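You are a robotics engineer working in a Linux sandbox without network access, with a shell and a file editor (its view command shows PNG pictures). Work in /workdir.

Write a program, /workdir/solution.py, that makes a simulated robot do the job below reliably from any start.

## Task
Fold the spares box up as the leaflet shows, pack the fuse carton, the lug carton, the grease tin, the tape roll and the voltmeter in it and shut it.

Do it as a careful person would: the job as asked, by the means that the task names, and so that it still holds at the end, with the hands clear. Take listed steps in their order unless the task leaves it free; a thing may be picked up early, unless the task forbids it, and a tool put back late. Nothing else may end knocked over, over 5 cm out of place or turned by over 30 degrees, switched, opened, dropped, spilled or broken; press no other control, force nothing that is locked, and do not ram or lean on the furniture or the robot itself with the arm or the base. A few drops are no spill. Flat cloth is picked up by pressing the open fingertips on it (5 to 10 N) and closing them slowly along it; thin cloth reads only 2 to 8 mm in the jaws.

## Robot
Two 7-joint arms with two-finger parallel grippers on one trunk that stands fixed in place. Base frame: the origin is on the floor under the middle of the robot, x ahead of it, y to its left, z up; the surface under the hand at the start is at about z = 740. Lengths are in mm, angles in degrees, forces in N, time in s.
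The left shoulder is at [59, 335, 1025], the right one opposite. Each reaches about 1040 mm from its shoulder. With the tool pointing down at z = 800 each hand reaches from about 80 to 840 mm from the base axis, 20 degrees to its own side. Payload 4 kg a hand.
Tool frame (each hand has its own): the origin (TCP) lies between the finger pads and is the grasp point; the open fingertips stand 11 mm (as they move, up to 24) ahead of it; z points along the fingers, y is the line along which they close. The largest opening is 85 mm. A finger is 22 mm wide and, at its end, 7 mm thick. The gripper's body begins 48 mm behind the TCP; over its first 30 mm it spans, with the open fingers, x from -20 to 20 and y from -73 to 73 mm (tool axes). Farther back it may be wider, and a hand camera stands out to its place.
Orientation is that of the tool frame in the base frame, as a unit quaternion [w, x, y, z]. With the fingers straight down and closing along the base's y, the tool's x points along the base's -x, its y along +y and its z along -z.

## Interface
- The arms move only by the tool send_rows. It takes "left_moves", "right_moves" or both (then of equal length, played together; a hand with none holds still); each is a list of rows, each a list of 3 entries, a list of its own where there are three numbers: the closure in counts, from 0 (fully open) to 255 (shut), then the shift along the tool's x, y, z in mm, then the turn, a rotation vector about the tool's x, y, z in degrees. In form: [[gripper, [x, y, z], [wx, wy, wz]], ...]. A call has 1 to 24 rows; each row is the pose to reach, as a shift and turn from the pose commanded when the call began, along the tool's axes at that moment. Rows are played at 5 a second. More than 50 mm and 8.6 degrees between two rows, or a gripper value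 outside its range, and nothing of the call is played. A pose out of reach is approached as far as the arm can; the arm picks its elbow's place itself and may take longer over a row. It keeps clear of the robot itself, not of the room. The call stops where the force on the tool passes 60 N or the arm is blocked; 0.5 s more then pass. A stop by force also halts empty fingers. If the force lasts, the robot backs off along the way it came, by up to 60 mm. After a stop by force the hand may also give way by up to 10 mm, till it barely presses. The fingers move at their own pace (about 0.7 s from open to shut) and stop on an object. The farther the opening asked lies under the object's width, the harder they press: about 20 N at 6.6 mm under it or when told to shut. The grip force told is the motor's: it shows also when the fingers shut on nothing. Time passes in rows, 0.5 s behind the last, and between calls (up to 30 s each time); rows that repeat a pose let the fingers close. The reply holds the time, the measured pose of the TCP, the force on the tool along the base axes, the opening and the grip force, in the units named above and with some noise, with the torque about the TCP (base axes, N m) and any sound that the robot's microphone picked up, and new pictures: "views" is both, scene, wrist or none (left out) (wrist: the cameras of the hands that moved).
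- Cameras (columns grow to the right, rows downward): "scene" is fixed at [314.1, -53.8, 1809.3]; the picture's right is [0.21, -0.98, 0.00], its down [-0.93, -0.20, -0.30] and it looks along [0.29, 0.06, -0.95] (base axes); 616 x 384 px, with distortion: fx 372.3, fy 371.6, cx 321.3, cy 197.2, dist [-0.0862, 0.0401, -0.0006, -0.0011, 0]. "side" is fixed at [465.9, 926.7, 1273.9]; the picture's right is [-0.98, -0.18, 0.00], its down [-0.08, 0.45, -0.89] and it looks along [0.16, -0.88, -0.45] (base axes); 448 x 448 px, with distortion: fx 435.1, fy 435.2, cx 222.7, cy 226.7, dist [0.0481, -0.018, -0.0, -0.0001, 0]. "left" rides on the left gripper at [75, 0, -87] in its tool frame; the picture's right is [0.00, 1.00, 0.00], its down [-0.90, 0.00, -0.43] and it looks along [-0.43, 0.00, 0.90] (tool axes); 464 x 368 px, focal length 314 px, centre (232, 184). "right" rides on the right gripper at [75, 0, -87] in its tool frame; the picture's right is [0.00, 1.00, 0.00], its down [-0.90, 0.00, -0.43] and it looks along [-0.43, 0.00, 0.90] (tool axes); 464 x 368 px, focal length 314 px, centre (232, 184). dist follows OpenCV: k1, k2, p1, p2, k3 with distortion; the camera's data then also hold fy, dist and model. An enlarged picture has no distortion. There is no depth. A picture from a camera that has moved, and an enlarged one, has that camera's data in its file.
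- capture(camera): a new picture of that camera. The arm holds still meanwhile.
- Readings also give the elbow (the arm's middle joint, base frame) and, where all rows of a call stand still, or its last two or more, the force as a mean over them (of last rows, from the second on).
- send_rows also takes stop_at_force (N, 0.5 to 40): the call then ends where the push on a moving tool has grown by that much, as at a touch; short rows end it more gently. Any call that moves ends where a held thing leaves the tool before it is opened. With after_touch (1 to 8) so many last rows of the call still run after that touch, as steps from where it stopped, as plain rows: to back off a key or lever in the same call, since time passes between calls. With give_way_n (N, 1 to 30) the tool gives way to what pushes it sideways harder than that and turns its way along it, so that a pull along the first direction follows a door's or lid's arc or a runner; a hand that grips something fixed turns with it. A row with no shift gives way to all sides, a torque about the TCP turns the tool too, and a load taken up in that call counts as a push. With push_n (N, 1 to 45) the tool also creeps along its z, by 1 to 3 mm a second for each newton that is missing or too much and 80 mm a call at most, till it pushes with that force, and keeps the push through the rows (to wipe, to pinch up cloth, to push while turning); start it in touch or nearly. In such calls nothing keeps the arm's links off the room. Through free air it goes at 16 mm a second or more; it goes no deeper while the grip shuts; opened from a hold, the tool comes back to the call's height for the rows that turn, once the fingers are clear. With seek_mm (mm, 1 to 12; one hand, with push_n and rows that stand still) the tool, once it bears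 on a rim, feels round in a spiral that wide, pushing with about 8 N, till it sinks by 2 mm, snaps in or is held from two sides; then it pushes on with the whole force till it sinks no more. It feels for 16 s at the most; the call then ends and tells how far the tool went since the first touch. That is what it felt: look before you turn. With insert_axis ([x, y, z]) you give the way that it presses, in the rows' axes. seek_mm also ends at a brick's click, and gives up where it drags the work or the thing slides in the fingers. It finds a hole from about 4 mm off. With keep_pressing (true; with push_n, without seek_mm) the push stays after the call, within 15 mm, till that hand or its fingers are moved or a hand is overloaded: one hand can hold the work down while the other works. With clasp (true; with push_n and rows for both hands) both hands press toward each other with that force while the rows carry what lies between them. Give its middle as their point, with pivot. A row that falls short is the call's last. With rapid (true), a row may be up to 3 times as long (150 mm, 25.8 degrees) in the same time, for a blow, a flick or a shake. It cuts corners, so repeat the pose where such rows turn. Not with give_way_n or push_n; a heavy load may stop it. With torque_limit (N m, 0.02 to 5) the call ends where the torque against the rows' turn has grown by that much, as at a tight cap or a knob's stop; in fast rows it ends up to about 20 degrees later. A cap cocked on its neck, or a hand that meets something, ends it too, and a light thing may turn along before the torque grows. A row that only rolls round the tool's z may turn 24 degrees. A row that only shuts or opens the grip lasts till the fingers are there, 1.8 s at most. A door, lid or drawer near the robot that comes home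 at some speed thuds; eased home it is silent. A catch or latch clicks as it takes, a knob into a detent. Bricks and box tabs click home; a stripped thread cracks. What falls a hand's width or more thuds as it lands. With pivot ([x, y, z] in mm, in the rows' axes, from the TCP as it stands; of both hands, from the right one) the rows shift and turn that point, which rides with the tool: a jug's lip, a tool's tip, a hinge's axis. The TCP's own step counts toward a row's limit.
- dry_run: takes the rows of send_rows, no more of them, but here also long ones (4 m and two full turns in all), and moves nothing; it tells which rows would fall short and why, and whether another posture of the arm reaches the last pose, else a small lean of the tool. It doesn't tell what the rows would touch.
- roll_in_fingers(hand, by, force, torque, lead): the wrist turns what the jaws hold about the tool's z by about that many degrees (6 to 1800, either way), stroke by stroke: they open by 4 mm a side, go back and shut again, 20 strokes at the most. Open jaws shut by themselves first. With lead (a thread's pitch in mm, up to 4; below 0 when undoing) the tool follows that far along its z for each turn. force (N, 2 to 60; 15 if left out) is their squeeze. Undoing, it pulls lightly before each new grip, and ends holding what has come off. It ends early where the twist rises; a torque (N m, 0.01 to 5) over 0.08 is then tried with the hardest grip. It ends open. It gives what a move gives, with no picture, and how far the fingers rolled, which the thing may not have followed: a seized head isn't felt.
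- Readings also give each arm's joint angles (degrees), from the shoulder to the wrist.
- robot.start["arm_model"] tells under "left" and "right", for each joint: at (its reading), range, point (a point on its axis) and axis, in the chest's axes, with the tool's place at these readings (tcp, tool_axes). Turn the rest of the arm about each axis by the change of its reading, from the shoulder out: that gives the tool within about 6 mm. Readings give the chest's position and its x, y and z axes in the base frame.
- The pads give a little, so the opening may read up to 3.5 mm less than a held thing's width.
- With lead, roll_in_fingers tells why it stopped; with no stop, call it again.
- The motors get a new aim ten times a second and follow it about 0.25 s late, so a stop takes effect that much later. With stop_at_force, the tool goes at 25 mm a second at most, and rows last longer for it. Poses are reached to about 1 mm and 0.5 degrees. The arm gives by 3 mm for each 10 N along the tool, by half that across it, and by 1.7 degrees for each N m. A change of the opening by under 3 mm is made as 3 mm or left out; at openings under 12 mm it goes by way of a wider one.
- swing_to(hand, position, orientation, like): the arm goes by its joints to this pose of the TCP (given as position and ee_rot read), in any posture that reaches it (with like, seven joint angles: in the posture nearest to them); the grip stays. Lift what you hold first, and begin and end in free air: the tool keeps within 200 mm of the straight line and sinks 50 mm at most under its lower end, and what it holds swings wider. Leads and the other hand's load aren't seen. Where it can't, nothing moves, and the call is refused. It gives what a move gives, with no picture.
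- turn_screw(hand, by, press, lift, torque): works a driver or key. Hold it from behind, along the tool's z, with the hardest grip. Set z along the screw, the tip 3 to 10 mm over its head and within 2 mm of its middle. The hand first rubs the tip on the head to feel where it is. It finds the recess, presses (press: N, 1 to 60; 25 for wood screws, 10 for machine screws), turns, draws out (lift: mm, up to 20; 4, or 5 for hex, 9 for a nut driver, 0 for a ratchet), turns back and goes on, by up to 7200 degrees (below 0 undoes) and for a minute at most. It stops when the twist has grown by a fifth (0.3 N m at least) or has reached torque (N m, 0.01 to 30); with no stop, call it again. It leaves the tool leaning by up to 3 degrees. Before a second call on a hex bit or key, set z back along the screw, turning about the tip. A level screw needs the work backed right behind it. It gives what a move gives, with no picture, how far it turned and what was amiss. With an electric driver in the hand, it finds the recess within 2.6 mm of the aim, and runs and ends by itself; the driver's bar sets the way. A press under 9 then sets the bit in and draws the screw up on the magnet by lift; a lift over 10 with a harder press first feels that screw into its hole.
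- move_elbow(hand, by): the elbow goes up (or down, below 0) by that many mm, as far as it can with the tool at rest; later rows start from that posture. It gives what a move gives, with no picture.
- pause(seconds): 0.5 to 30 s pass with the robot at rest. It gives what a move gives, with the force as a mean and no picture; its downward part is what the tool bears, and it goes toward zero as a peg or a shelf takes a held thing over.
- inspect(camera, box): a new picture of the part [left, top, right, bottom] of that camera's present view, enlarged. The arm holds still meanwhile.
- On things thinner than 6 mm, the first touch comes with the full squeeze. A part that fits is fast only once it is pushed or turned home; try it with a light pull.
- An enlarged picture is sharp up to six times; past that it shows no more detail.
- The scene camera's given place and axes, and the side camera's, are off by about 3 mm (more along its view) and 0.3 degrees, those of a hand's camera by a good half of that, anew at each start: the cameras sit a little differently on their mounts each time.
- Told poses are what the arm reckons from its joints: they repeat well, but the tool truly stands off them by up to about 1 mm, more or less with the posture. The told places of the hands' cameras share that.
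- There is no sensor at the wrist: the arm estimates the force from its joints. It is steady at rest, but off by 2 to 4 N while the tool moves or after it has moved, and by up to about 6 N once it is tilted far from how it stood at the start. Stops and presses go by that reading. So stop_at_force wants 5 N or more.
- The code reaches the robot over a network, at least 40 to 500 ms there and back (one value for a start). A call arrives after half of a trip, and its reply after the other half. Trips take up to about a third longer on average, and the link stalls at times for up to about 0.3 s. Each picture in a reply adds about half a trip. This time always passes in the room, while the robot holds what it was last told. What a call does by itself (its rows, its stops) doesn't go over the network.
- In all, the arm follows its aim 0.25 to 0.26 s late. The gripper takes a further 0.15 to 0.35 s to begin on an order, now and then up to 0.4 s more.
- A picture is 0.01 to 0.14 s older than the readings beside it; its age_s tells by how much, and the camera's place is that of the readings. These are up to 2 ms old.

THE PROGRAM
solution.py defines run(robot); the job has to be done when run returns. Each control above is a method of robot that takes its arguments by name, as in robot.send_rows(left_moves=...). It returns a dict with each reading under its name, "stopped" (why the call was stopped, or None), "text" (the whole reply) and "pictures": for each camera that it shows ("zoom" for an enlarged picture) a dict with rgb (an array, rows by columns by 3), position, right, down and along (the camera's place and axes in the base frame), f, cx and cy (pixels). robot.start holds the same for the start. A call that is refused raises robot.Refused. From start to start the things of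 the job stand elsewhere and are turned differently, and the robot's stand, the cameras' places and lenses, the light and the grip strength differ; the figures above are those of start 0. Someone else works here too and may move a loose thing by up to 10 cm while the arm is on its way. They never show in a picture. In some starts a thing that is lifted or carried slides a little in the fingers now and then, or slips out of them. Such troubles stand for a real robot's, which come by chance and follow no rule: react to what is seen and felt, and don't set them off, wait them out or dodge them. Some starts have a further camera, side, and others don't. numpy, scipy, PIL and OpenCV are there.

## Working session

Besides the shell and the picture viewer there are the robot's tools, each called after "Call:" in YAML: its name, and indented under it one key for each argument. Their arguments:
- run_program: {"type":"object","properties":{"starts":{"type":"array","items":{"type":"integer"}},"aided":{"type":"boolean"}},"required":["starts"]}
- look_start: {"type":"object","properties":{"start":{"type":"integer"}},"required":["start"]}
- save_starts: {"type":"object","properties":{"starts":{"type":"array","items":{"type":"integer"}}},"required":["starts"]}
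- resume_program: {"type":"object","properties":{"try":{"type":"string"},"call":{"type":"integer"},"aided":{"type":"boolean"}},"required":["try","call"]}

Start 0 reads:
time_s: 0.0
left_position: [500.5, 211.5, 1037.2]
left_ee_rot: [0.0, 0.0, 1.0, 0.0]
left_contact_force: [0.0, 0.0, 0.0]
left_wrist_torque: [0.0, 0.0, 0.0]
left_opening: 85.1
left_finger_force: 0.0
left_joint angles: [-10.7, 25.8, -40.0, 81.2, 16.6, 78.9, 150.3]
left_elbow: [235.0, 370.0, 1404.9]
right_position: [476.7, -260.7, 1070.9]
right_ee_rot: [0.0, 0.0, 1.0, 0.0]
right_contact_force: [0.0, 0.0, 0.0]
right_wrist_torque: [0.0, 0.0, 0.0]
right_opening: 85.1
right_finger_force: 0.1
right_joint angles: [-34.4, 32.1, -74.7, 82.2, 30.8, 88.6, 141.5]
right_elbow: [234.1, -462.1, 1385.0]
chest position: [-0.1, -0.1, 1024.9]
chest axes: [[1.0, 0.0004, 0.0], [-0.0004, 1.0, 0.0], [0.0, 0.0, 1.0]]
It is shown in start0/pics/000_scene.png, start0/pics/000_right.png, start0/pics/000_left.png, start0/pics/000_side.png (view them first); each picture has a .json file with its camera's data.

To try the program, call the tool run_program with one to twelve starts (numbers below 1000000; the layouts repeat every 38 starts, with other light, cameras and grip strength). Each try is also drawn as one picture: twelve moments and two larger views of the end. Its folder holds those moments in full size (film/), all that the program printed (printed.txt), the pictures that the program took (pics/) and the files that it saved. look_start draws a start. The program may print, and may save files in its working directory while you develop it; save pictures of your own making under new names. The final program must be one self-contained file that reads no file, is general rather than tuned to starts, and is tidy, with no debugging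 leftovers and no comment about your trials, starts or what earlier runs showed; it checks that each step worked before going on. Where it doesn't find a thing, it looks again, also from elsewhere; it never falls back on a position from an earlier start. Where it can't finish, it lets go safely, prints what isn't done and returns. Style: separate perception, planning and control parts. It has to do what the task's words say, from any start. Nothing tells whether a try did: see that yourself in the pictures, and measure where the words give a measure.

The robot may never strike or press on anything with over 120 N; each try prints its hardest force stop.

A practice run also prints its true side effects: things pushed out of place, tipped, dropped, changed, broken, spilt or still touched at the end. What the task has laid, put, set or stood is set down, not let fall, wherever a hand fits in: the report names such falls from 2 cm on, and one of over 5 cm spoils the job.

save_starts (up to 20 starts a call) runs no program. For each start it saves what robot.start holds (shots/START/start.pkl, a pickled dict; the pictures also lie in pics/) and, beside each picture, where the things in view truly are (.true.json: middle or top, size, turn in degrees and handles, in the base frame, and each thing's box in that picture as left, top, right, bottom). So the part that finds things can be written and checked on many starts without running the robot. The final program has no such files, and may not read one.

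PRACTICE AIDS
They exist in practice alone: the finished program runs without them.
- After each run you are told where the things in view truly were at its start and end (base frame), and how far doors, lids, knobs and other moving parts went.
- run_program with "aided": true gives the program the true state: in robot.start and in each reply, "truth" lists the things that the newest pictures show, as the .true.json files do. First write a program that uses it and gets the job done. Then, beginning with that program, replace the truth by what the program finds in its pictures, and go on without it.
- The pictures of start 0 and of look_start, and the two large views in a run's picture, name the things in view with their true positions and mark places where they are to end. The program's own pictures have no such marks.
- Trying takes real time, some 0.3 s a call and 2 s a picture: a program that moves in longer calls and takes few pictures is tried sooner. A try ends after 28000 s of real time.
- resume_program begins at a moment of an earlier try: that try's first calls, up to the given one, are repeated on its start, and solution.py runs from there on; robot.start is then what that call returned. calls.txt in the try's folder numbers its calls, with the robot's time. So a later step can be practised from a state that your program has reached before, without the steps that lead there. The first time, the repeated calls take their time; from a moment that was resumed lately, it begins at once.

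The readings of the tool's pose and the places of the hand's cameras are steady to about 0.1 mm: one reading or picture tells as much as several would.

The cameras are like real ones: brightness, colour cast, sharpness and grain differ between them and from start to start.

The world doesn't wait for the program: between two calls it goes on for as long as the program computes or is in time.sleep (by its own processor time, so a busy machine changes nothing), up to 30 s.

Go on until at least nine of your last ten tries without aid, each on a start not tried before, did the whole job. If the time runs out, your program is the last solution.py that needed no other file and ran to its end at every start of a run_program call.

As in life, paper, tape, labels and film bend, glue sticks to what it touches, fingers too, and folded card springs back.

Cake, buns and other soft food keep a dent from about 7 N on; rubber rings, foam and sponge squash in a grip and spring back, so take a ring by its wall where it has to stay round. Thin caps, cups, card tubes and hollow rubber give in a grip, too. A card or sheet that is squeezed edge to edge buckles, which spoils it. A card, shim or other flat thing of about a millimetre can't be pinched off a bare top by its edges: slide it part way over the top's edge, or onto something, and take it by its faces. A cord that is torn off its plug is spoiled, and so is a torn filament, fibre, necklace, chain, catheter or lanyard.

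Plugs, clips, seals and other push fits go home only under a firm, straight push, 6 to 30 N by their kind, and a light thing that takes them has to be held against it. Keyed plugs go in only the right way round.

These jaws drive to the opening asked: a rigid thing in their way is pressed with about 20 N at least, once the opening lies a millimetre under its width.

```bash
cd /workdir && ls -laR . | head -50 && cat start0/pics/*.json | head -200; nproc; free -g; python3 -V
```

```text
.:
total 16
drwxr-xr-x  4 agent agent 4096 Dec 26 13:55 .
drwxr-xr-x 22 root  root  4096 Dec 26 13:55 ..
drwxr-xr-x  2 agent agent 4096 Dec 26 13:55 pics
drwxr-xr-x  3 agent agent 4096 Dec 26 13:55 start0

./pics:
total 8
drwxr-xr-x 2 agent agent 4096 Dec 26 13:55 .
drwxr-xr-x 4 agent agent 4096 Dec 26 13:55 ..

./start0:
total 12
drwxr-xr-x 3 agent agent 4096 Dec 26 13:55 .
drwxr-xr-x 4 agent agent 4096 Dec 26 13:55 ..
drwxr-xr-x 2 agent agent 4096 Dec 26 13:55 pics

./start0/pics:
total 1120
drwxr-xr-x 2 agent agent   4096 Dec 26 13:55 .
drwxr-xr-x 3 agent agent   4096 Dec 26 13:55 ..
-rw-r--r-- 1 agent agent    193 Jan  1  1970 000_left.json
-rw-r--r-- 1 agent agent 267673 Jan  1  1970 000_left.png
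-rw-r--r-- 1 agent agent    194 Jan  1  1970 000_right.json
-rw-r--r-- 1 agent agent 224670 Jan  1  1970 000_right.png
-rw-r--r-- 1 agent agent    276 Jan  1  1970 000_scene.json
-rw-r--r-- 1 agent agent 320308 Jan  1  1970 000_scene.png
-rw-r--r-- 1 agent agent    273 Jan  1  1970 000_side.json
-rw-r--r-- 1 agent agent 302371 Jan  1  1970 000_side.png
{"position": [425.4, 211.7, 1124.5], "right": [-0.0001, 1.0, 0.0004], "down": [0.903, -0.0001, 0.4298], "along": [0.4298, 0.0004, -0.9029], "f": 314.2, "cx": 232.0, "cy": 184.0, "age_s": 0.024}{"position": [401.2, -261.0, 1158.7], "right": [0.0002, 1.0, 0.0013], "down": [0.9031, -0.0007, 0.4296], "along": [0.4296, 0.0011, -0.9031], "f": 314.2, "cx": 232.0, "cy": 184.0, "age_s": 0.025}{"position": [314.1, -53.8, 1809.3], "right": [0.2102, -0.9777, 0.0], "down": [-0.9336, -0.2007, -0.2968], "along": [0.2902, 0.0624, -0.9549], "f": 372.3, "cx": 321.3, "cy": 197.2, "fy": 371.6, "dist": [-0.0862, 0.0401, -0.0006, -0.0011, 0], "model": "radial", "age_s": 0.049}{"position": [465.9, 926.7, 1273.9], "right": [-0.9838, -0.1792, 0.0], "down": [-0.0815, 0.4474, -0.8906], "along": [0.1596, -0.8762, -0.4548], "f": 435.1, "cx": 222.7, "cy": 226.7, "fy": 435.2, "dist": [0.0481, -0.018, -0.0, -0.0001, 0], "model": "radial", "age_s": 0.045}2
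               total        used        free      shared  buff/cache   available
Mem:               3           0           3           0           0           3
Swap:              0           0           0
Python 3.13.15
```

View /workdir/start0/pics/000_scene.png

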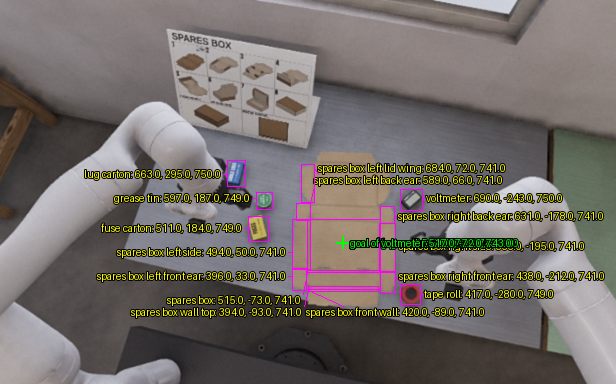

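View /workdir/start0/pics/000_right.png

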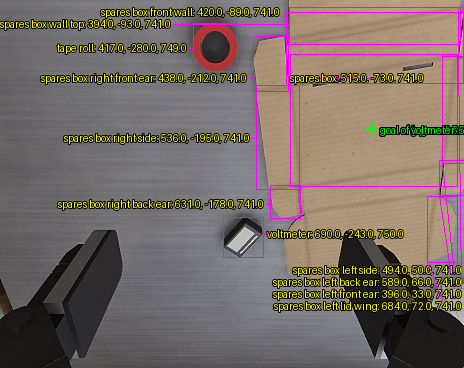

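View /workdir/start0/pics/000_left.png

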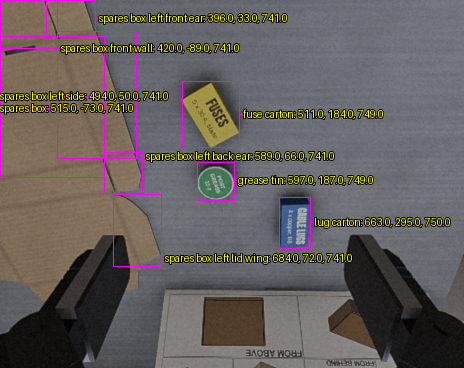

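View /workdir/start0/pics/000_side.png

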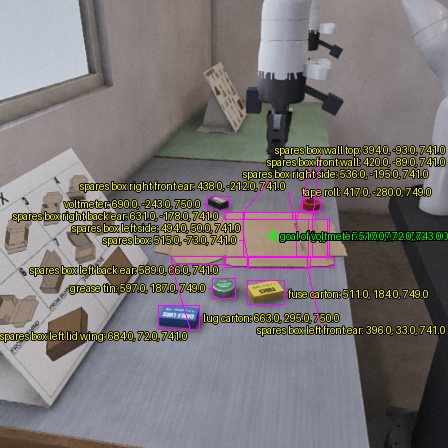

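Call:
save_starts:
  starts: [0,1,2,3,4,5,6,7,8,9,10,11,12,13,14,15,16,17,18,19]

```text
shots/0: start.pkl, pics/000_scene.true.json, pics/000_right.true.json, pics/000_left.true.json, pics/000_side.true.json
shots/1: start.pkl, pics/000_scene.true.json, pics/000_right.true.json, pics/000_left.true.json, pics/000_side.true.json
shots/2: start.pkl, pics/000_scene.true.json, pics/000_right.true.json, pics/000_left.true.json, pics/000_side.true.json
shots/3: start.pkl, pics/000_scene.true.json, pics/000_right.true.json, pics/000_left.true.json, pics/000_side.true.json
shots/4: start.pkl, pics/000_scene.true.json, pics/000_right.true.json, pics/000_left.true.json, pics/000_side.true.json
shots/5: start.pkl, pics/000_scene.true.json, pics/000_right.true.json, pics/000_left.true.json, pics/000_side.true.json
shots/6: start.pkl, pics/000_scene.true.json, pics/000_right.true.json, pics/000_left.true.json, pics/000_side.true.json
shots/7: start.pkl, pics/000_scene.true.json, pics/000_right.true.json, pics/000_left.true.json, pics/000_side.true.json
shots/8: start.pkl, pics/000_scene.true.json, pics/000_right.true.json, pics/000_left.true.json, pics/000_side.true.json
shots/9: start.pkl, pics/000_scene.true.json, pics/000_right.true.json, pics/000_left.true.json, pics/000_side.true.json
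shots/10: start.pkl, pics/000_scene.true.json, pics/000_right.true.json, pics/000_left.true.json, pics/000_side.true.json
shots/11: start.pkl, pics/000_scene.true.json, pics/000_right.true.json, pics/000_left.true.json, pics/000_side.true.json
shots/12: start.pkl, pics/000_scene.true.json, pics/000_right.true.json, pics/000_left.true.json, pics/000_side.true.json
shots/13: start.pkl, pics/000_scene.true.json, pics/000_right.true.json, pics/000_left.true.json, pics/000_side.true.json
shots/14: start.pkl, pics/000_scene.true.json, pics/000_right.true.json, pics/000_left.true.json, pics/000_side.true.json
shots/15: start.pkl, pics/000_scene.true.json, pics/000_right.true.json, pics/000_left.true.json, pics/000_side.true.json
shots/16: start.pkl, pics/000_scene.true.json, pics/000_right.true.json, pics/000_left.true.json, pics/000_side.true.json
shots/17: start.pkl, pics/000_scene.true.json, pics/000_right.true.json, pics/000_left.true.json, pics/000_side.true.json
shots/18: start.pkl, pics/000_scene.true.json, pics/000_right.true.json, pics/000_left.true.json, pics/000_side.true.json
shots/19: start.pkl, pics/000_scene.true.json, pics/000_right.true.json, pics/000_left.true.json, pics/000_side.true.json
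```

Call:
save_starts:
  starts: [20,21,22,23,24,25,26,27,28,29,30,31,32,33,34,35,36,37]

```text
shots/20: start.pkl, pics/000_scene.true.json, pics/000_right.true.json, pics/000_left.true.json, pics/000_side.true.json
shots/21: start.pkl, pics/000_scene.true.json, pics/000_right.true.json, pics/000_left.true.json, pics/000_side.true.json
shots/22: start.pkl, pics/000_scene.true.json, pics/000_right.true.json, pics/000_left.true.json, pics/000_side.true.json
shots/23: start.pkl, pics/000_scene.true.json, pics/000_right.true.json, pics/000_left.true.json, pics/000_side.true.json
shots/24: start.pkl, pics/000_scene.true.json, pics/000_right.true.json, pics/000_left.true.json, pics/000_side.true.json
shots/25: start.pkl, pics/000_scene.true.json, pics/000_right.true.json, pics/000_left.true.json, pics/000_side.true.json
shots/26: start.pkl, pics/000_scene.true.json, pics/000_right.true.json, pics/000_left.true.json, pics/000_side.true.json
shots/27: start.pkl, pics/000_scene.true.json, pics/000_right.true.json, pics/000_left.true.json, pics/000_side.true.json
shots/28: start.pkl, pics/000_scene.true.json, pics/000_right.true.json, pics/000_left.true.json, pics/000_side.true.json
shots/29: start.pkl, pics/000_scene.true.json, pics/000_right.true.json, pics/000_left.true.json, pics/000_side.true.json
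shots/30: start.pkl, pics/000_scene.true.json, pics/000_right.true.json, pics/000_left.true.json, pics/000_side.true.json
shots/31: start.pkl, pics/000_scene.true.json, pics/000_right.true.json, pics/000_left.true.json, pics/000_side.true.json
shots/32: start.pkl, pics/000_scene.true.json, pics/000_right.true.json, pics/000_left.true.json, pics/000_side.true.json
shots/33: start.pkl, pics/000_scene.true.json, pics/000_right.true.json, pics/000_left.true.json, pics/000_side.true.json
shots/34: start.pkl, pics/000_scene.true.json, pics/000_right.true.json, pics/000_left.true.json, pics/000_side.true.json
shots/35: start.pkl, pics/000_scene.true.json, pics/000_right.true.json, pics/000_left.true.json, pics/000_side.true.json
shots/36: start.pkl, pics/000_scene.true.json, pics/000_right.true.json, pics/000_left.true.json, pics/000_side.true.json
shots/37: start.pkl, pics/000_scene.true.json, pics/000_right.true.json, pics/000_left.true.json, pics/000_side.true.json
```

```bash
cd /workdir && ls -R shots/0 shots/1; cat shots/0/pics/000_scene.true.json; echo; python3 -c "
import pickle
s=pickle.load(open('shots/0/start.pkl','rb'))
for k,v in s.items():
    if k=='pictures':
        for c,p in v.items(): print(c,{a:(b if a!='rgb' else b.shape) for a,b in p.items()})
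    else: print(k,':',v)
"; pip list 2>/dev/null
```

```text
shots/0:
pics
start.pkl

shots/0/pics:
000_left.json
000_left.png
000_left.true.json
000_right.json
000_right.png
000_right.true.json
000_scene.json
000_scene.png
000_scene.true.json
000_side.json
000_side.png
000_side.true.json

shots/1:
pics
start.pkl

shots/1/pics:
000_left.json
000_left.png
000_left.true.json
000_right.json
000_right.png
000_right.true.json
000_scene.json
000_scene.png
000_scene.true.json
000_side.json
000_side.png
000_side.true.json
{"time_s": 0.0, "things": [{"name": "spares box", "centre": [515.0, -73.0, 741.0], "size": [203.0, 148.0, 3.0], "yaw": -80.0, "tilt": 0, "foot_top_z": [740.0, 743.0], "box": [307, 219, 380, 272]}, {"name": "fuse carton", "centre": [511.0, 184.0, 749.0], "size": [66.0, 40.0, 18.0], "yaw": 29.0, "tilt": 0, "foot_top_z": [740.0, 758.0], "box": [248, 216, 268, 241]}, {"name": "spares box inside", "top": [517.0, -72.0, 743.0], "size": [176.0, 111.0], "yaw": -80.0}, {"name": "lug carton", "centre": [663.0, 295.0, 750.0], "size": [70.0, 38.0, 20.0], "yaw": 3.0, "tilt": 0, "foot_top_z": [740.0, 760.0], "box": [227, 160, 245, 186]}, {"name": "grease tin", "centre": [597.0, 187.0, 749.0], "size": [48.0, 48.0, 19.0], "yaw": 16.0, "tilt": 0, "foot_top_z": [740.0, 759.0], "box": [256, 192, 272, 209]}, {"name": "tape roll", "centre": [417.0, -280.0, 749.0], "size": [52.0, 52.0, 19.0], "yaw": 30.0, "tilt": 0, "foot_top_z": [740.0, 759.0], "box": [400, 284, 420, 304]}, {"name": "voltmeter", "centre": [690.0, -243.0, 750.0], "size": [58.0, 36.0, 20.0], "yaw": 143.0, "tilt": 0, "foot_top_z": [740.0, 760.0], "box": [400, 189, 422, 210]}, {"name": "spares box right front ear", "centre": [438.0, -212.0, 741.0], "handles": [[416.0, -211.0, 741.0]], "moves": "turns", "axis": [-0.17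, 0.99, 0.0], "pivot": [467.0, -208.0, 741.0], "now": -0.0, "shut_open": [90.0, 0.0], "box": [380, 271, 395, 293]}, {"name": "spares box left side", "centre": [494.0, 50.0, 741.0], "moves": "turns", "axis": [0.99, 0.17, 0.0], "pivot": [498.0, 27.0, 741.0], "now": 0.0, "shut_open": [90.0, 0.0], "box": [292, 219, 310, 269]}, {"name": "spares box left back ear", "centre": [589.0, 66.0, 741.0], "handles": [[609.0, 60.0, 741.0]], "moves": "turns", "axis": [0.17, -0.99, 0.0], "pivot": [563.0, 62.0, 741.0], "now": 0.0, "shut_open": [90.0, 0.0], "box": [296, 203, 310, 220]}, {"name": "spares box right side", "centre": [536.0, -195.0, 741.0], "moves": "turns", "axis": [-0.99, -0.17, 0.0], "pivot": [532.0, -173.0, 741.0], "now": 0.0, "shut_open": [90.0, 0.0], "box": [379, 223, 395, 272]}, {"name": "spares box left front ear", "centre": [396.0, 33.0, 741.0], "handles": [[376.0, 20.0, 741.0]], "moves": "turns", "axis": [-0.17, 0.99, 0.0], "pivot": [424.0, 38.0, 741.0], "now": -0.0, "shut_open": [90.0, 0.0], "box": [292, 268, 306, 290]}, {"name": "spares box right back ear", "centre": [631.0, -178.0, 741.0], "handles": [[649.0, -171.0, 741.0]], "moves": "turns", "axis": [0.17, -0.99, 0.0], "pivot": [606.0, -183.0, 741.0], "now": 0.0, "shut_open": [90.0, 0.0], "box": [380, 206, 394, 223]}, {"name": "spares box left lid wing", "centre": [684.0, 72.0, 741.0], "handles": [[692.0, 86.0, 741.0]], "moves": "turns", "axis": [0.99, 0.17, 0.0], "pivot": [684.0, 55.0, 741.0], "now": 0.0, "shut_open": [90.0, 0.0], "box": [301, 164, 314, 202]}, {"name": "spares box front wall", "centre": [420.0, -89.0, 741.0], "moves": "turns", "axis": [-0.17, 0.99, 0.0], "pivot": [442.0, -85.0, 741.0], "now": -0.0, "shut_open": [90.0, 0.0], "box": [306, 270, 380, 289]}, {"name": "spares box wall top", "centre":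 [394.0, -93.0, 741.0], "moves": "turns", "axis": [-0.17, 0.99, 0.0], "pivot": [398.0, -93.0, 741.0], "now": -0.0, "shut_open": [90.0, 0.0], "box": [308, 286, 378, 291]}]}
stopped : None
text : time_s: 0.0
left_position: [500.5, 211.5, 1037.2]
left_ee_rot: [0.0, 0.0, 1.0, 0.0]
left_contact_force: [0.0, 0.0, 0.0]
left_wrist_torque: [0.0, 0.0, 0.0]
left_opening: 85.1
left_finger_force: 0.0
left_joint angles: [-10.7, 25.8, -40.0, 81.2, 16.6, 78.9, 150.3]
left_elbow: [235.0, 370.0, 1404.9]
right_position: [476.7, -260.7, 1070.9]
right_ee_rot: [0.0, 0.0, 1.0, 0.0]
right_contact_force: [0.0, 0.0, 0.0]
right_wrist_torque: [0.0, 0.0, 0.0]
right_opening: 85.1
right_finger_force: 0.1
right_joint angles: [-34.4, 32.1, -74.7, 82.2, 30.8, 88.6, 141.5]
right_elbow: [234.1, -462.1, 1385.0]
chest position: [-0.1, -0.1, 1024.9]
chest axes: [[1.0, 0.0004, 0.0], [-0.0004, 1.0, 0.0], [0.0, 0.0, 1.0]]
time_s : 0.0
left_position : [500.5, 211.5, 1037.2]
left_ee_rot : [0.0, 0.0, 1.0, 0.0]
left_contact_force : [0.0, 0.0, 0.0]
left_wrist_torque : [0.0, 0.0, 0.0]
left_opening : 85.1
left_finger_force : 0.0
left_joint angles : [-10.7, 25.8, -40.0, 81.2, 16.6, 78.9, 150.3]
left_elbow : [235.0, 370.0, 1404.9]
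right_position : [476.7, -260.7, 1070.9]
right_ee_rot : [0.0, 0.0, 1.0, 0.0]
right_contact_force : [0.0, 0.0, 0.0]
right_wrist_torque : [0.0, 0.0, 0.0]
right_opening : 85.1
right_finger_force : 0.1
right_joint angles : [-34.4, 32.1, -74.7, 82.2, 30.8, 88.6, 141.5]
right_elbow : [234.1, -462.1, 1385.0]
chest position : [-0.1, -0.1, 1024.9]
chest axes : [[1.0, 0.0004, 0.0], [-0.0004, 1.0, 0.0], [0.0, 0.0, 1.0]]
scene {'position': array([ 314.1,  -53.8, 1809.3]), 'right': array([ 0.2102, -0.9777,  0.    ]), 'down': array([-0.9336, -0.2007, -0.2968]), 'along': array([ 0.2902,  0.0624, -0.9549]), 'f': 372.3, 'cx': 321.3, 'cy': 197.2, 'fy': 371.6, 'dist': array([-0.0862,  0.0401, -0.0006, -0.0011,  0.    ]), 'model': 'radial', 'age_s': 0.049, 'rgb': (384, 616, 3)}
right {'position': array([ 401.2, -261. , 1158.7]), 'right': array([2.0e-04, 1.0e+00, 1.3e-03]), 'down': array([ 9.031e-01, -7.000e-04,  4.296e-01]), 'along': array([ 0.4296,  0.0011, -0.9031]), 'f': 314.2, 'cx': 232.0, 'cy': 184.0, 'age_s': 0.025, 'rgb': (368, 464, 3)}
left {'position': array([ 425.4,  211.7, 1124.5]), 'right': array([-1.e-04,  1.e+00,  4.e-04]), 'down': array([ 9.030e-01, -1.000e-04,  4.298e-01]), 'along': array([ 4.298e-01,  4.000e-04, -9.029e-01]), 'f': 314.2, 'cx': 232.0, 'cy': 184.0, 'age_s': 0.024, 'rgb': (368, 464, 3)}
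side {'position': array([ 465.9,  926.7, 1273.9]), 'right': array([-0.9838, -0.1792,  0.    ]), 'down': array([-0.0815,  0.4474, -0.8906]), 'along': array([ 0.1596, -0.8762, -0.4548]), 'f': 435.1, 'cx': 222.7, 'cy': 226.7, 'fy': 435.2, 'dist': array([ 0.0481, -0.018 , -0.    , -0.0001,  0.    ]), 'model': 'radial', 'age_s': 0.045, 'rgb': (448, 448, 3)}
arm_model : {'left': {'at': [-10.65, 25.83, -39.97, 81.19, 16.56, 78.91, 150.33], 'range': [[-175.0, 175.0], [-126.0, 126.0], [-175.0, 175.0], [2.0, 145.0], [-175.0, 175.0], [-117.0, 117.0], [-175.0, 175.0]], 'point': [[60.0, 330.0, -128.4], [59.0, 335.3, 0.0], [147.9, 358.5, 189.4], [235.3, 369.9, 380.5], [410.3, 263.3, 342.3], [500.5, 211.7, 321.9], [500.5, 211.5, 154.5]], 'axis': [[0.0, 0.0, -1.0], [-0.1849, 0.9828, 0.0], [0.4281, 0.0805, 0.9001], [0.4267, 0.86, -0.2799], [0.8528, -0.4856, -0.1921], [0.4948, 0.869, -0.0002], [0.0002, -0.0003, -1.0]], 'slides': [False, False, False, False, False, False, False], 'tcp': [500.5, 211.4, 12.4], 'tool_axes': [[-1.0, -0.0003, -0.0002], [-0.0003, 1.0, -0.0003], [0.0002, -0.0003, -1.0]]}, 'right': {'at': [-34.41, 32.07, -74.74, 82.21, 30.8, 88.62, 141.47], 'range': [[-175.0, 175.0], [-126.0, 126.0], [-175.0, 175.0], [2.0, 145.0], [-175.0, 175.0], [-117.0, 117.0], [-175.0, 175.0]], 'point': [[60.0, -330.0, -128.4], [57.0, -334.4, 0.0], [145.5, -402.8, 178.3], [234.3, -461.6, 359.8], [393.9, -327.4, 358.2], [476.6, -261.3, 355.7], [476.6, -261.1, 188.2]], 'axis': [[0.0, 0.0, 1.0], [0.5651, 0.825, 0.0], [-0.438, 0.3, -0.8474], [-0.5257, 0.6792, 0.5122], [-0.7819, -0.623, 0.0236], [-0.6231, 0.7821, 0.0004], [-0.0001, -0.0006, 1.0]], 'slides': [False, False, False, False, False, False, False], 'tcp': [476.6, -261.0, 46.2], 'tool_axes': [[-1.0, -0.0002, -0.0001], [-0.0002, 1.0, 0.0006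], [0.0001, 0.0006, -1.0]]}}
```

```bash
cd /workdir && mkdir -p tmp && cat > tmp/mont.py <<'E'
import cv2,numpy as np,sys
ims=[cv2.imread(f'shots/{i}/pics/000_scene.png') for i in range(38)]
for k in range(0,38,9):
    sub=ims[k:k+9]
    sub=[cv2.putText(cv2.resize(s,(616,384)),str(k+j),(10,30),0,1,(0,0,255),2) for j,s in enumerate(sub)]
    while len(sub)<9: sub.append(np.zeros_like(sub[0]))
    cv2.imwrite(f'tmp/m{k}.png',np.vstack([np.hstack(sub[r*3:r*3+3]) for r in range(3)]))
print(set(i.shape for i in ims))
E
python3 tmp/mont.py; python3 - <<'E'
import json
for i in range(38):
    d={}
    for c in ['scene','left','right','side']:
        try: t=json.load(open(f'/workdir/shots/{i}/pics/000_{c}.true.json'))
        except: continue
        for x in t['things']: d[x['name']]=x
    b=d['spares box']
    print(i,b['centre'],b['size'],b['yaw'],d['spares box inside']['size'] if 'spares box inside' in d else None, '|', *[f"{n[:4]}{[int(v) for v in d[n]['centre'][:2]]}{[int(v) for v in d[n]['size']]}" for n in ['fuse carton','lug carton','grease tin','tape roll','voltmeter'] if n in d])
E
python3 -m pip list 2>/dev/null; python3 -c "import cv2,scipy,numpy;print(cv2.__version__,scipy.__version__,numpy.__version__)"; python3 -c "import matplotlib"; python3 -c "import mujoco"
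```

```text
{(384, 616, 3)}
0 [515.0, -73.0, 741.0] [203.0, 148.0, 3.0] -80.0 [176.0, 111.0] | fuse[511, 184][66, 40, 18] lug [663, 295][70, 38, 20] grea[597, 187][48, 48, 19] tape[417, -280][52, 52, 19] volt[690, -243][58, 36, 20]
1 [597.0, -42.0, 741.0] [203.0, 148.0, 3.0] -76.0 [176.0, 111.0] | fuse[528, 201][66, 40, 18] lug [637, 292][70, 38, 20] grea[713, 220][48, 48, 19] tape[481, -308][52, 52, 19] volt[756, -270][58, 36, 20]
2 [576.0, 68.0, 741.0] [203.0, 148.0, 3.0] -100.0 [176.0, 111.0] | fuse[434, 378][66, 40, 18] lug [519, 272][70, 38, 20] grea[725, 290][48, 48, 19] tape[517, -214][52, 52, 19] volt[616, -195][58, 36, 20]
3 [580.0, -12.0, 741.0] [203.0, 148.0, 3.0] -140.0 [176.0, 111.0] | fuse[349, 94][66, 40, 18] lug [385, 292][70, 38, 20] grea[289, 214][48, 48, 19] tape[378, -140][52, 52, 19] volt[535, -296][58, 36, 20]
4 [493.0, 21.0, 741.0] [203.0, 148.0, 3.0] -90.0 [176.0, 111.0] | fuse[525, 308][66, 40, 18] lug [421, 280][70, 38, 20] grea[612, 256][48, 48, 19] tape[348, -203][52, 52, 19] volt[588, -239][58, 36, 20]
5 [586.0, -1.0, 741.0] [203.0, 148.0, 3.0] -116.0 [176.0, 111.0] | fuse[407, 137][66, 40, 18] lug [476, 348][70, 38, 20] grea[608, 231][48, 48, 19] tape[422, -166][52, 52, 19] volt[717, -307][58, 36, 20]
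6 [479.0, -5.0, 741.0] [203.0, 148.0, 3.0] -95.0 [176.0, 111.0] | fuse[412, 253][66, 40, 18] lug [503, 276][70, 38, 20] grea[609, 202][48, 48, 19] tape[550, -287][52, 52, 19] volt[350, -251][58, 36, 20]
7 [524.0, -95.0, 741.0] [203.0, 148.0, 3.0] -96.0 [176.0, 111.0] | fuse[402, 148][66, 40, 18] lug [503, 160][70, 38, 20] grea[329, 48][48, 48, 19] tape[524, -355][52, 52, 19] volt[368, -374][58, 36, 20]
8 [485.0, -36.0, 741.0] [203.0, 148.0, 3.0] -97.0 [176.0, 111.0] | fuse[423, 181][66, 40, 18] lug [523, 302][70, 38, 20] grea[610, 181][48, 48, 19] tape[438, -242][52, 52, 19] volt[539, -316][58, 36, 20]
9 [587.0, 19.0, 741.0] [203.0, 148.0, 3.0] -140.0 [176.0, 111.0] | fuse[644, 354][66, 40, 18] lug [360, 63][70, 38, 20] grea[431, 270][48, 48, 19] tape[395, -108][52, 52, 19] volt[393, -248][58, 36, 20]
10 [538.0, -72.0, 741.0] [203.0, 148.0, 3.0] -66.0 [176.0, 111.0] | fuse[509, 312][66, 40, 18] lug [628, 260][70, 38, 20] grea[714, 200][48, 48, 19] tape[672, -416][52, 52, 19] volt[708, -296][58, 36, 20]
11 [575.0, -79.0, 741.0] [203.0, 148.0, 3.0] -92.0 [176.0, 111.0] | fuse[631, 125][66, 40, 18] lug [404, 113][70, 38, 20] grea[509, 175][48, 48, 19] tape[493, -295][52, 52, 19] volt[587, -308][58, 36, 20]
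12 [389.0, 22.0, 741.0] [203.0, 148.0, 3.0] -103.0 [176.0, 111.0] | fuse[408, 227][66, 40, 18] lug [427, 317][70, 38, 20] grea[570, 241][48, 48, 19] tape[370, -191][52, 52, 19] volt[538, -278][58, 36, 20]
13 [589.0, -6.0, 741.0] [203.0, 148.0, 3.0] -145.0 [176.0, 111.0] | fuse[425, 455][66, 40, 18] lug [539, 327][70, 38, 20] grea[426, 209][48, 48, 19] tape[328, 86][52, 52, 19] volt[366, -142][58, 36, 20]
14 [578.0, -54.0, 741.0] [203.0, 148.0, 3.0] -122.0 [176.0, 111.0] | fuse[526, 195][66, 40, 18] lug [487, 292][70, 38, 20] grea[708, 192][48, 48, 19] tape[584, -288][52, 52, 19] volt[658, -382][58, 36, 20]
15 [558.0, 60.0, 741.0] [203.0, 148.0, 3.0] -85.0 [176.0, 111.0] | fuse[409, 353][66, 40, 18] lug [390, 247][70, 38, 20] grea[602, 333][48, 48, 19] tape[478, -215][52, 52, 19] volt[627, -167][58, 36, 20]
16 [364.0, 13.0, 741.0] [203.0, 148.0, 3.0] -103.0 [176.0, 111.0] | fuse[451, 245][66, 40, 18] lug [561, 227][70, 38, 20] grea[465, 346][48, 48, 19] tape[314, -276][52, 52, 19] volt[352, -176][58, 36, 20]
17 [409.0, -111.0, 741.0] [203.0, 148.0, 3.0] -94.0 [176.0, 111.0] | fuse[455, 222][66, 40, 18] lug [476, 110][70, 38, 20] grea[390, 98][48, 48, 19] tape[543, -424][52, 52, 19] volt[529, -333][58, 36, 20]
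18 [494.0, 27.0, 741.0] [203.0, 148.0, 3.0] -95.0 [176.0, 111.0] | fuse[380, 296][66, 40, 18] lug [442, 378][70, 38, 20] grea[564, 279][48, 48, 19] tape[556, -262][52, 52, 19] volt[359, -177][58, 36, 20]
19 [503.0, -53.0, 741.0] [203.0, 148.0, 3.0] -95.0 [176.0, 111.0] | fuse[453, 232][66, 40, 18] lug [562, 154][70, 38, 20] grea[371, 159][48, 48, 19] tape[391, -335][52, 52, 19] volt[544, -279][58, 36, 20]
20 [478.0, 8.0, 741.0] [203.0, 148.0, 3.0] -114.0 [176.0, 111.0] | fuse[326, 331][66, 40, 18] lug [277, 196][70, 38, 20] grea[426, 238][48, 48, 19] tape[492, -215][52, 52, 19] volt[583, -339][58, 36, 20]
21 [369.0, 82.0, 741.0] [203.0, 148.0, 3.0] -97.0 [176.0, 111.0] | fuse[324, 299][66, 40, 18] lug [385, 388][70, 38, 20] grea[549, 277][48, 48, 19] tape[543, -207][52, 52, 19] volt[526, -131][58, 36, 20]
22 [427.0, -103.0, 741.0] [203.0, 148.0, 3.0] -88.0 [176.0, 111.0] | fuse[301, 156][66, 40, 18] lug [526, 138][70, 38, 20] grea[423, 106][48, 48, 19] tape[319, -334][52, 52, 19] volt[438, -432][58, 36, 20]
23 [633.0, -25.0, 741.0] [203.0, 148.0, 3.0] 105.0 [176.0, 111.0] | fuse[573, 242][66, 40, 18] lug [399, 223][70, 38, 20] grea[694, 213][48, 48, 19] tape[384, -280][52, 52, 19] volt[515, -303][58, 36, 20]
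24 [555.0, 8.0, 741.0] [203.0, 148.0, 3.0] -149.0 [176.0, 111.0] | fuse[402, 184][66, 40, 18] lug [498, 362][70, 38, 20] grea[404, 418][48, 48, 19] tape[318, -110][52, 52, 19] volt[494, -316][58, 36, 20]
25 [530.0, 17.0, 741.0] [203.0, 148.0, 3.0] -113.0 [176.0, 111.0] | fuse[394, 241][66, 40, 18] lug [588, 285][70, 38, 20] grea[499, 292][48, 48, 19] tape[493, -270][52, 52, 19] volt[409, -160][58, 36, 20]
26 [540.0, 87.0, 741.0] [203.0, 148.0, 3.0] -102.0 [176.0, 111.0] | fuse[462, 419][66, 40, 18] lug [586, 330][70, 38, 20] grea[464, 315][48, 48, 19] tape[416, -107][52, 52, 19] volt[558, -128][58, 36, 20]
27 [585.0, 76.0, 741.0] [203.0, 148.0, 3.0] -98.0 [176.0, 111.0] | fuse[403, 274][66, 40, 18] lug [498, 352][70, 38, 20] grea[652, 406][48, 48, 19] tape[557, -205][52, 52, 19] volt[431, -195][58, 36, 20]
28 [397.0, 47.0, 741.0] [203.0, 148.0, 3.0] -106.0 [176.0, 111.0] | fuse[539, 352][66, 40, 18] lug [335, 272][70, 38, 20] grea[560, 216][48, 48, 19] tape[322, -250][52, 52, 19] volt[454, -262][58, 36, 20]
29 [564.0, -45.0, 741.0] [203.0, 148.0, 3.0] -108.0 [176.0, 111.0] | fuse[625, 241][66, 40, 18] lug [488, 214][70, 38, 20] grea[406, 272][48, 48, 19] tape[547, -382][52, 52, 19] volt[663, -309][58, 36, 20]
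30 [589.0, -81.0, 741.0] [203.0, 148.0, 3.0] -90.0 [176.0, 111.0] | fuse[416, 242][66, 40, 18] lug [648, 173][70, 38, 20] grea[587, 310][48, 48, 19] tape[623, -342][52, 52, 19] volt[756, -286][58, 36, 20]
31 [458.0, 12.0, 741.0] [203.0, 148.0, 3.0] -96.0 [176.0, 111.0] | fuse[433, 268][66, 40, 18] lug [530, 197][70, 38, 20] grea[631, 237][48, 48, 19] tape[364, -195][52, 52, 19] volt[568, -279][58, 36, 20]
32 [559.0, -46.0, 741.0] [203.0, 148.0, 3.0] -109.0 [176.0, 111.0] | fuse[508, 339][66, 40, 18] lug [459, 218][70, 38, 20] grea[633, 197][48, 48, 19] tape[513, -265][52, 52, 19] volt[410, -241][58, 36, 20]
33 [518.0, -137.0, 741.0] [203.0, 148.0, 3.0] 172.0 [176.0, 111.0] | fuse[378, 139][66, 40, 18] lug [496, 261][70, 38, 20] grea[560, 105][48, 48, 19] tape[308, -359][52, 52, 19] volt[301, -267][58, 36, 20]
34 [559.0, 91.0, 741.0] [203.0, 148.0, 3.0] -110.0 [176.0, 111.0] | fuse[514, 359][66, 40, 18] lug [351, 256][70, 38, 20] grea[654, 289][48, 48, 19] tape[530, -266][52, 52, 19] volt[493, -156][58, 36, 20]
35 [446.0, -69.0, 741.0] [203.0, 148.0, 3.0] -118.0 [176.0, 111.0] | fuse[456, 209][66, 40, 18] lug [665, 176][70, 38, 20] grea[498, 293][48, 48, 19] tape[457, -318][52, 52, 19] volt[551, -361][58, 36, 20]
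36 [388.0, 59.0, 741.0] [203.0, 148.0, 3.0] -70.0 [176.0, 111.0] | fuse[338, 369][66, 40, 18] lug [455, 334][70, 38, 20] grea[533, 362][48, 48, 19] tape[511, -224][52, 52, 19] volt[585, -46][58, 36, 20]
37 [526.0, 6.0, 741.0] [203.0, 148.0, 3.0] -97.0 [176.0, 111.0] | fuse[423, 236][66, 40, 18] lug [685, 242][70, 38, 20] grea[516, 264][48, 48, 19] tape[499, -290][52, 52, 19] volt[388, -213][58, 36, 20]
4.12.0 1.16.1 2.3.5Traceback (most recent call last):
  File "<string>", line 1, in <module>
    import matplotlib
ModuleNotFoundError: No module named 'matplotlib'
```

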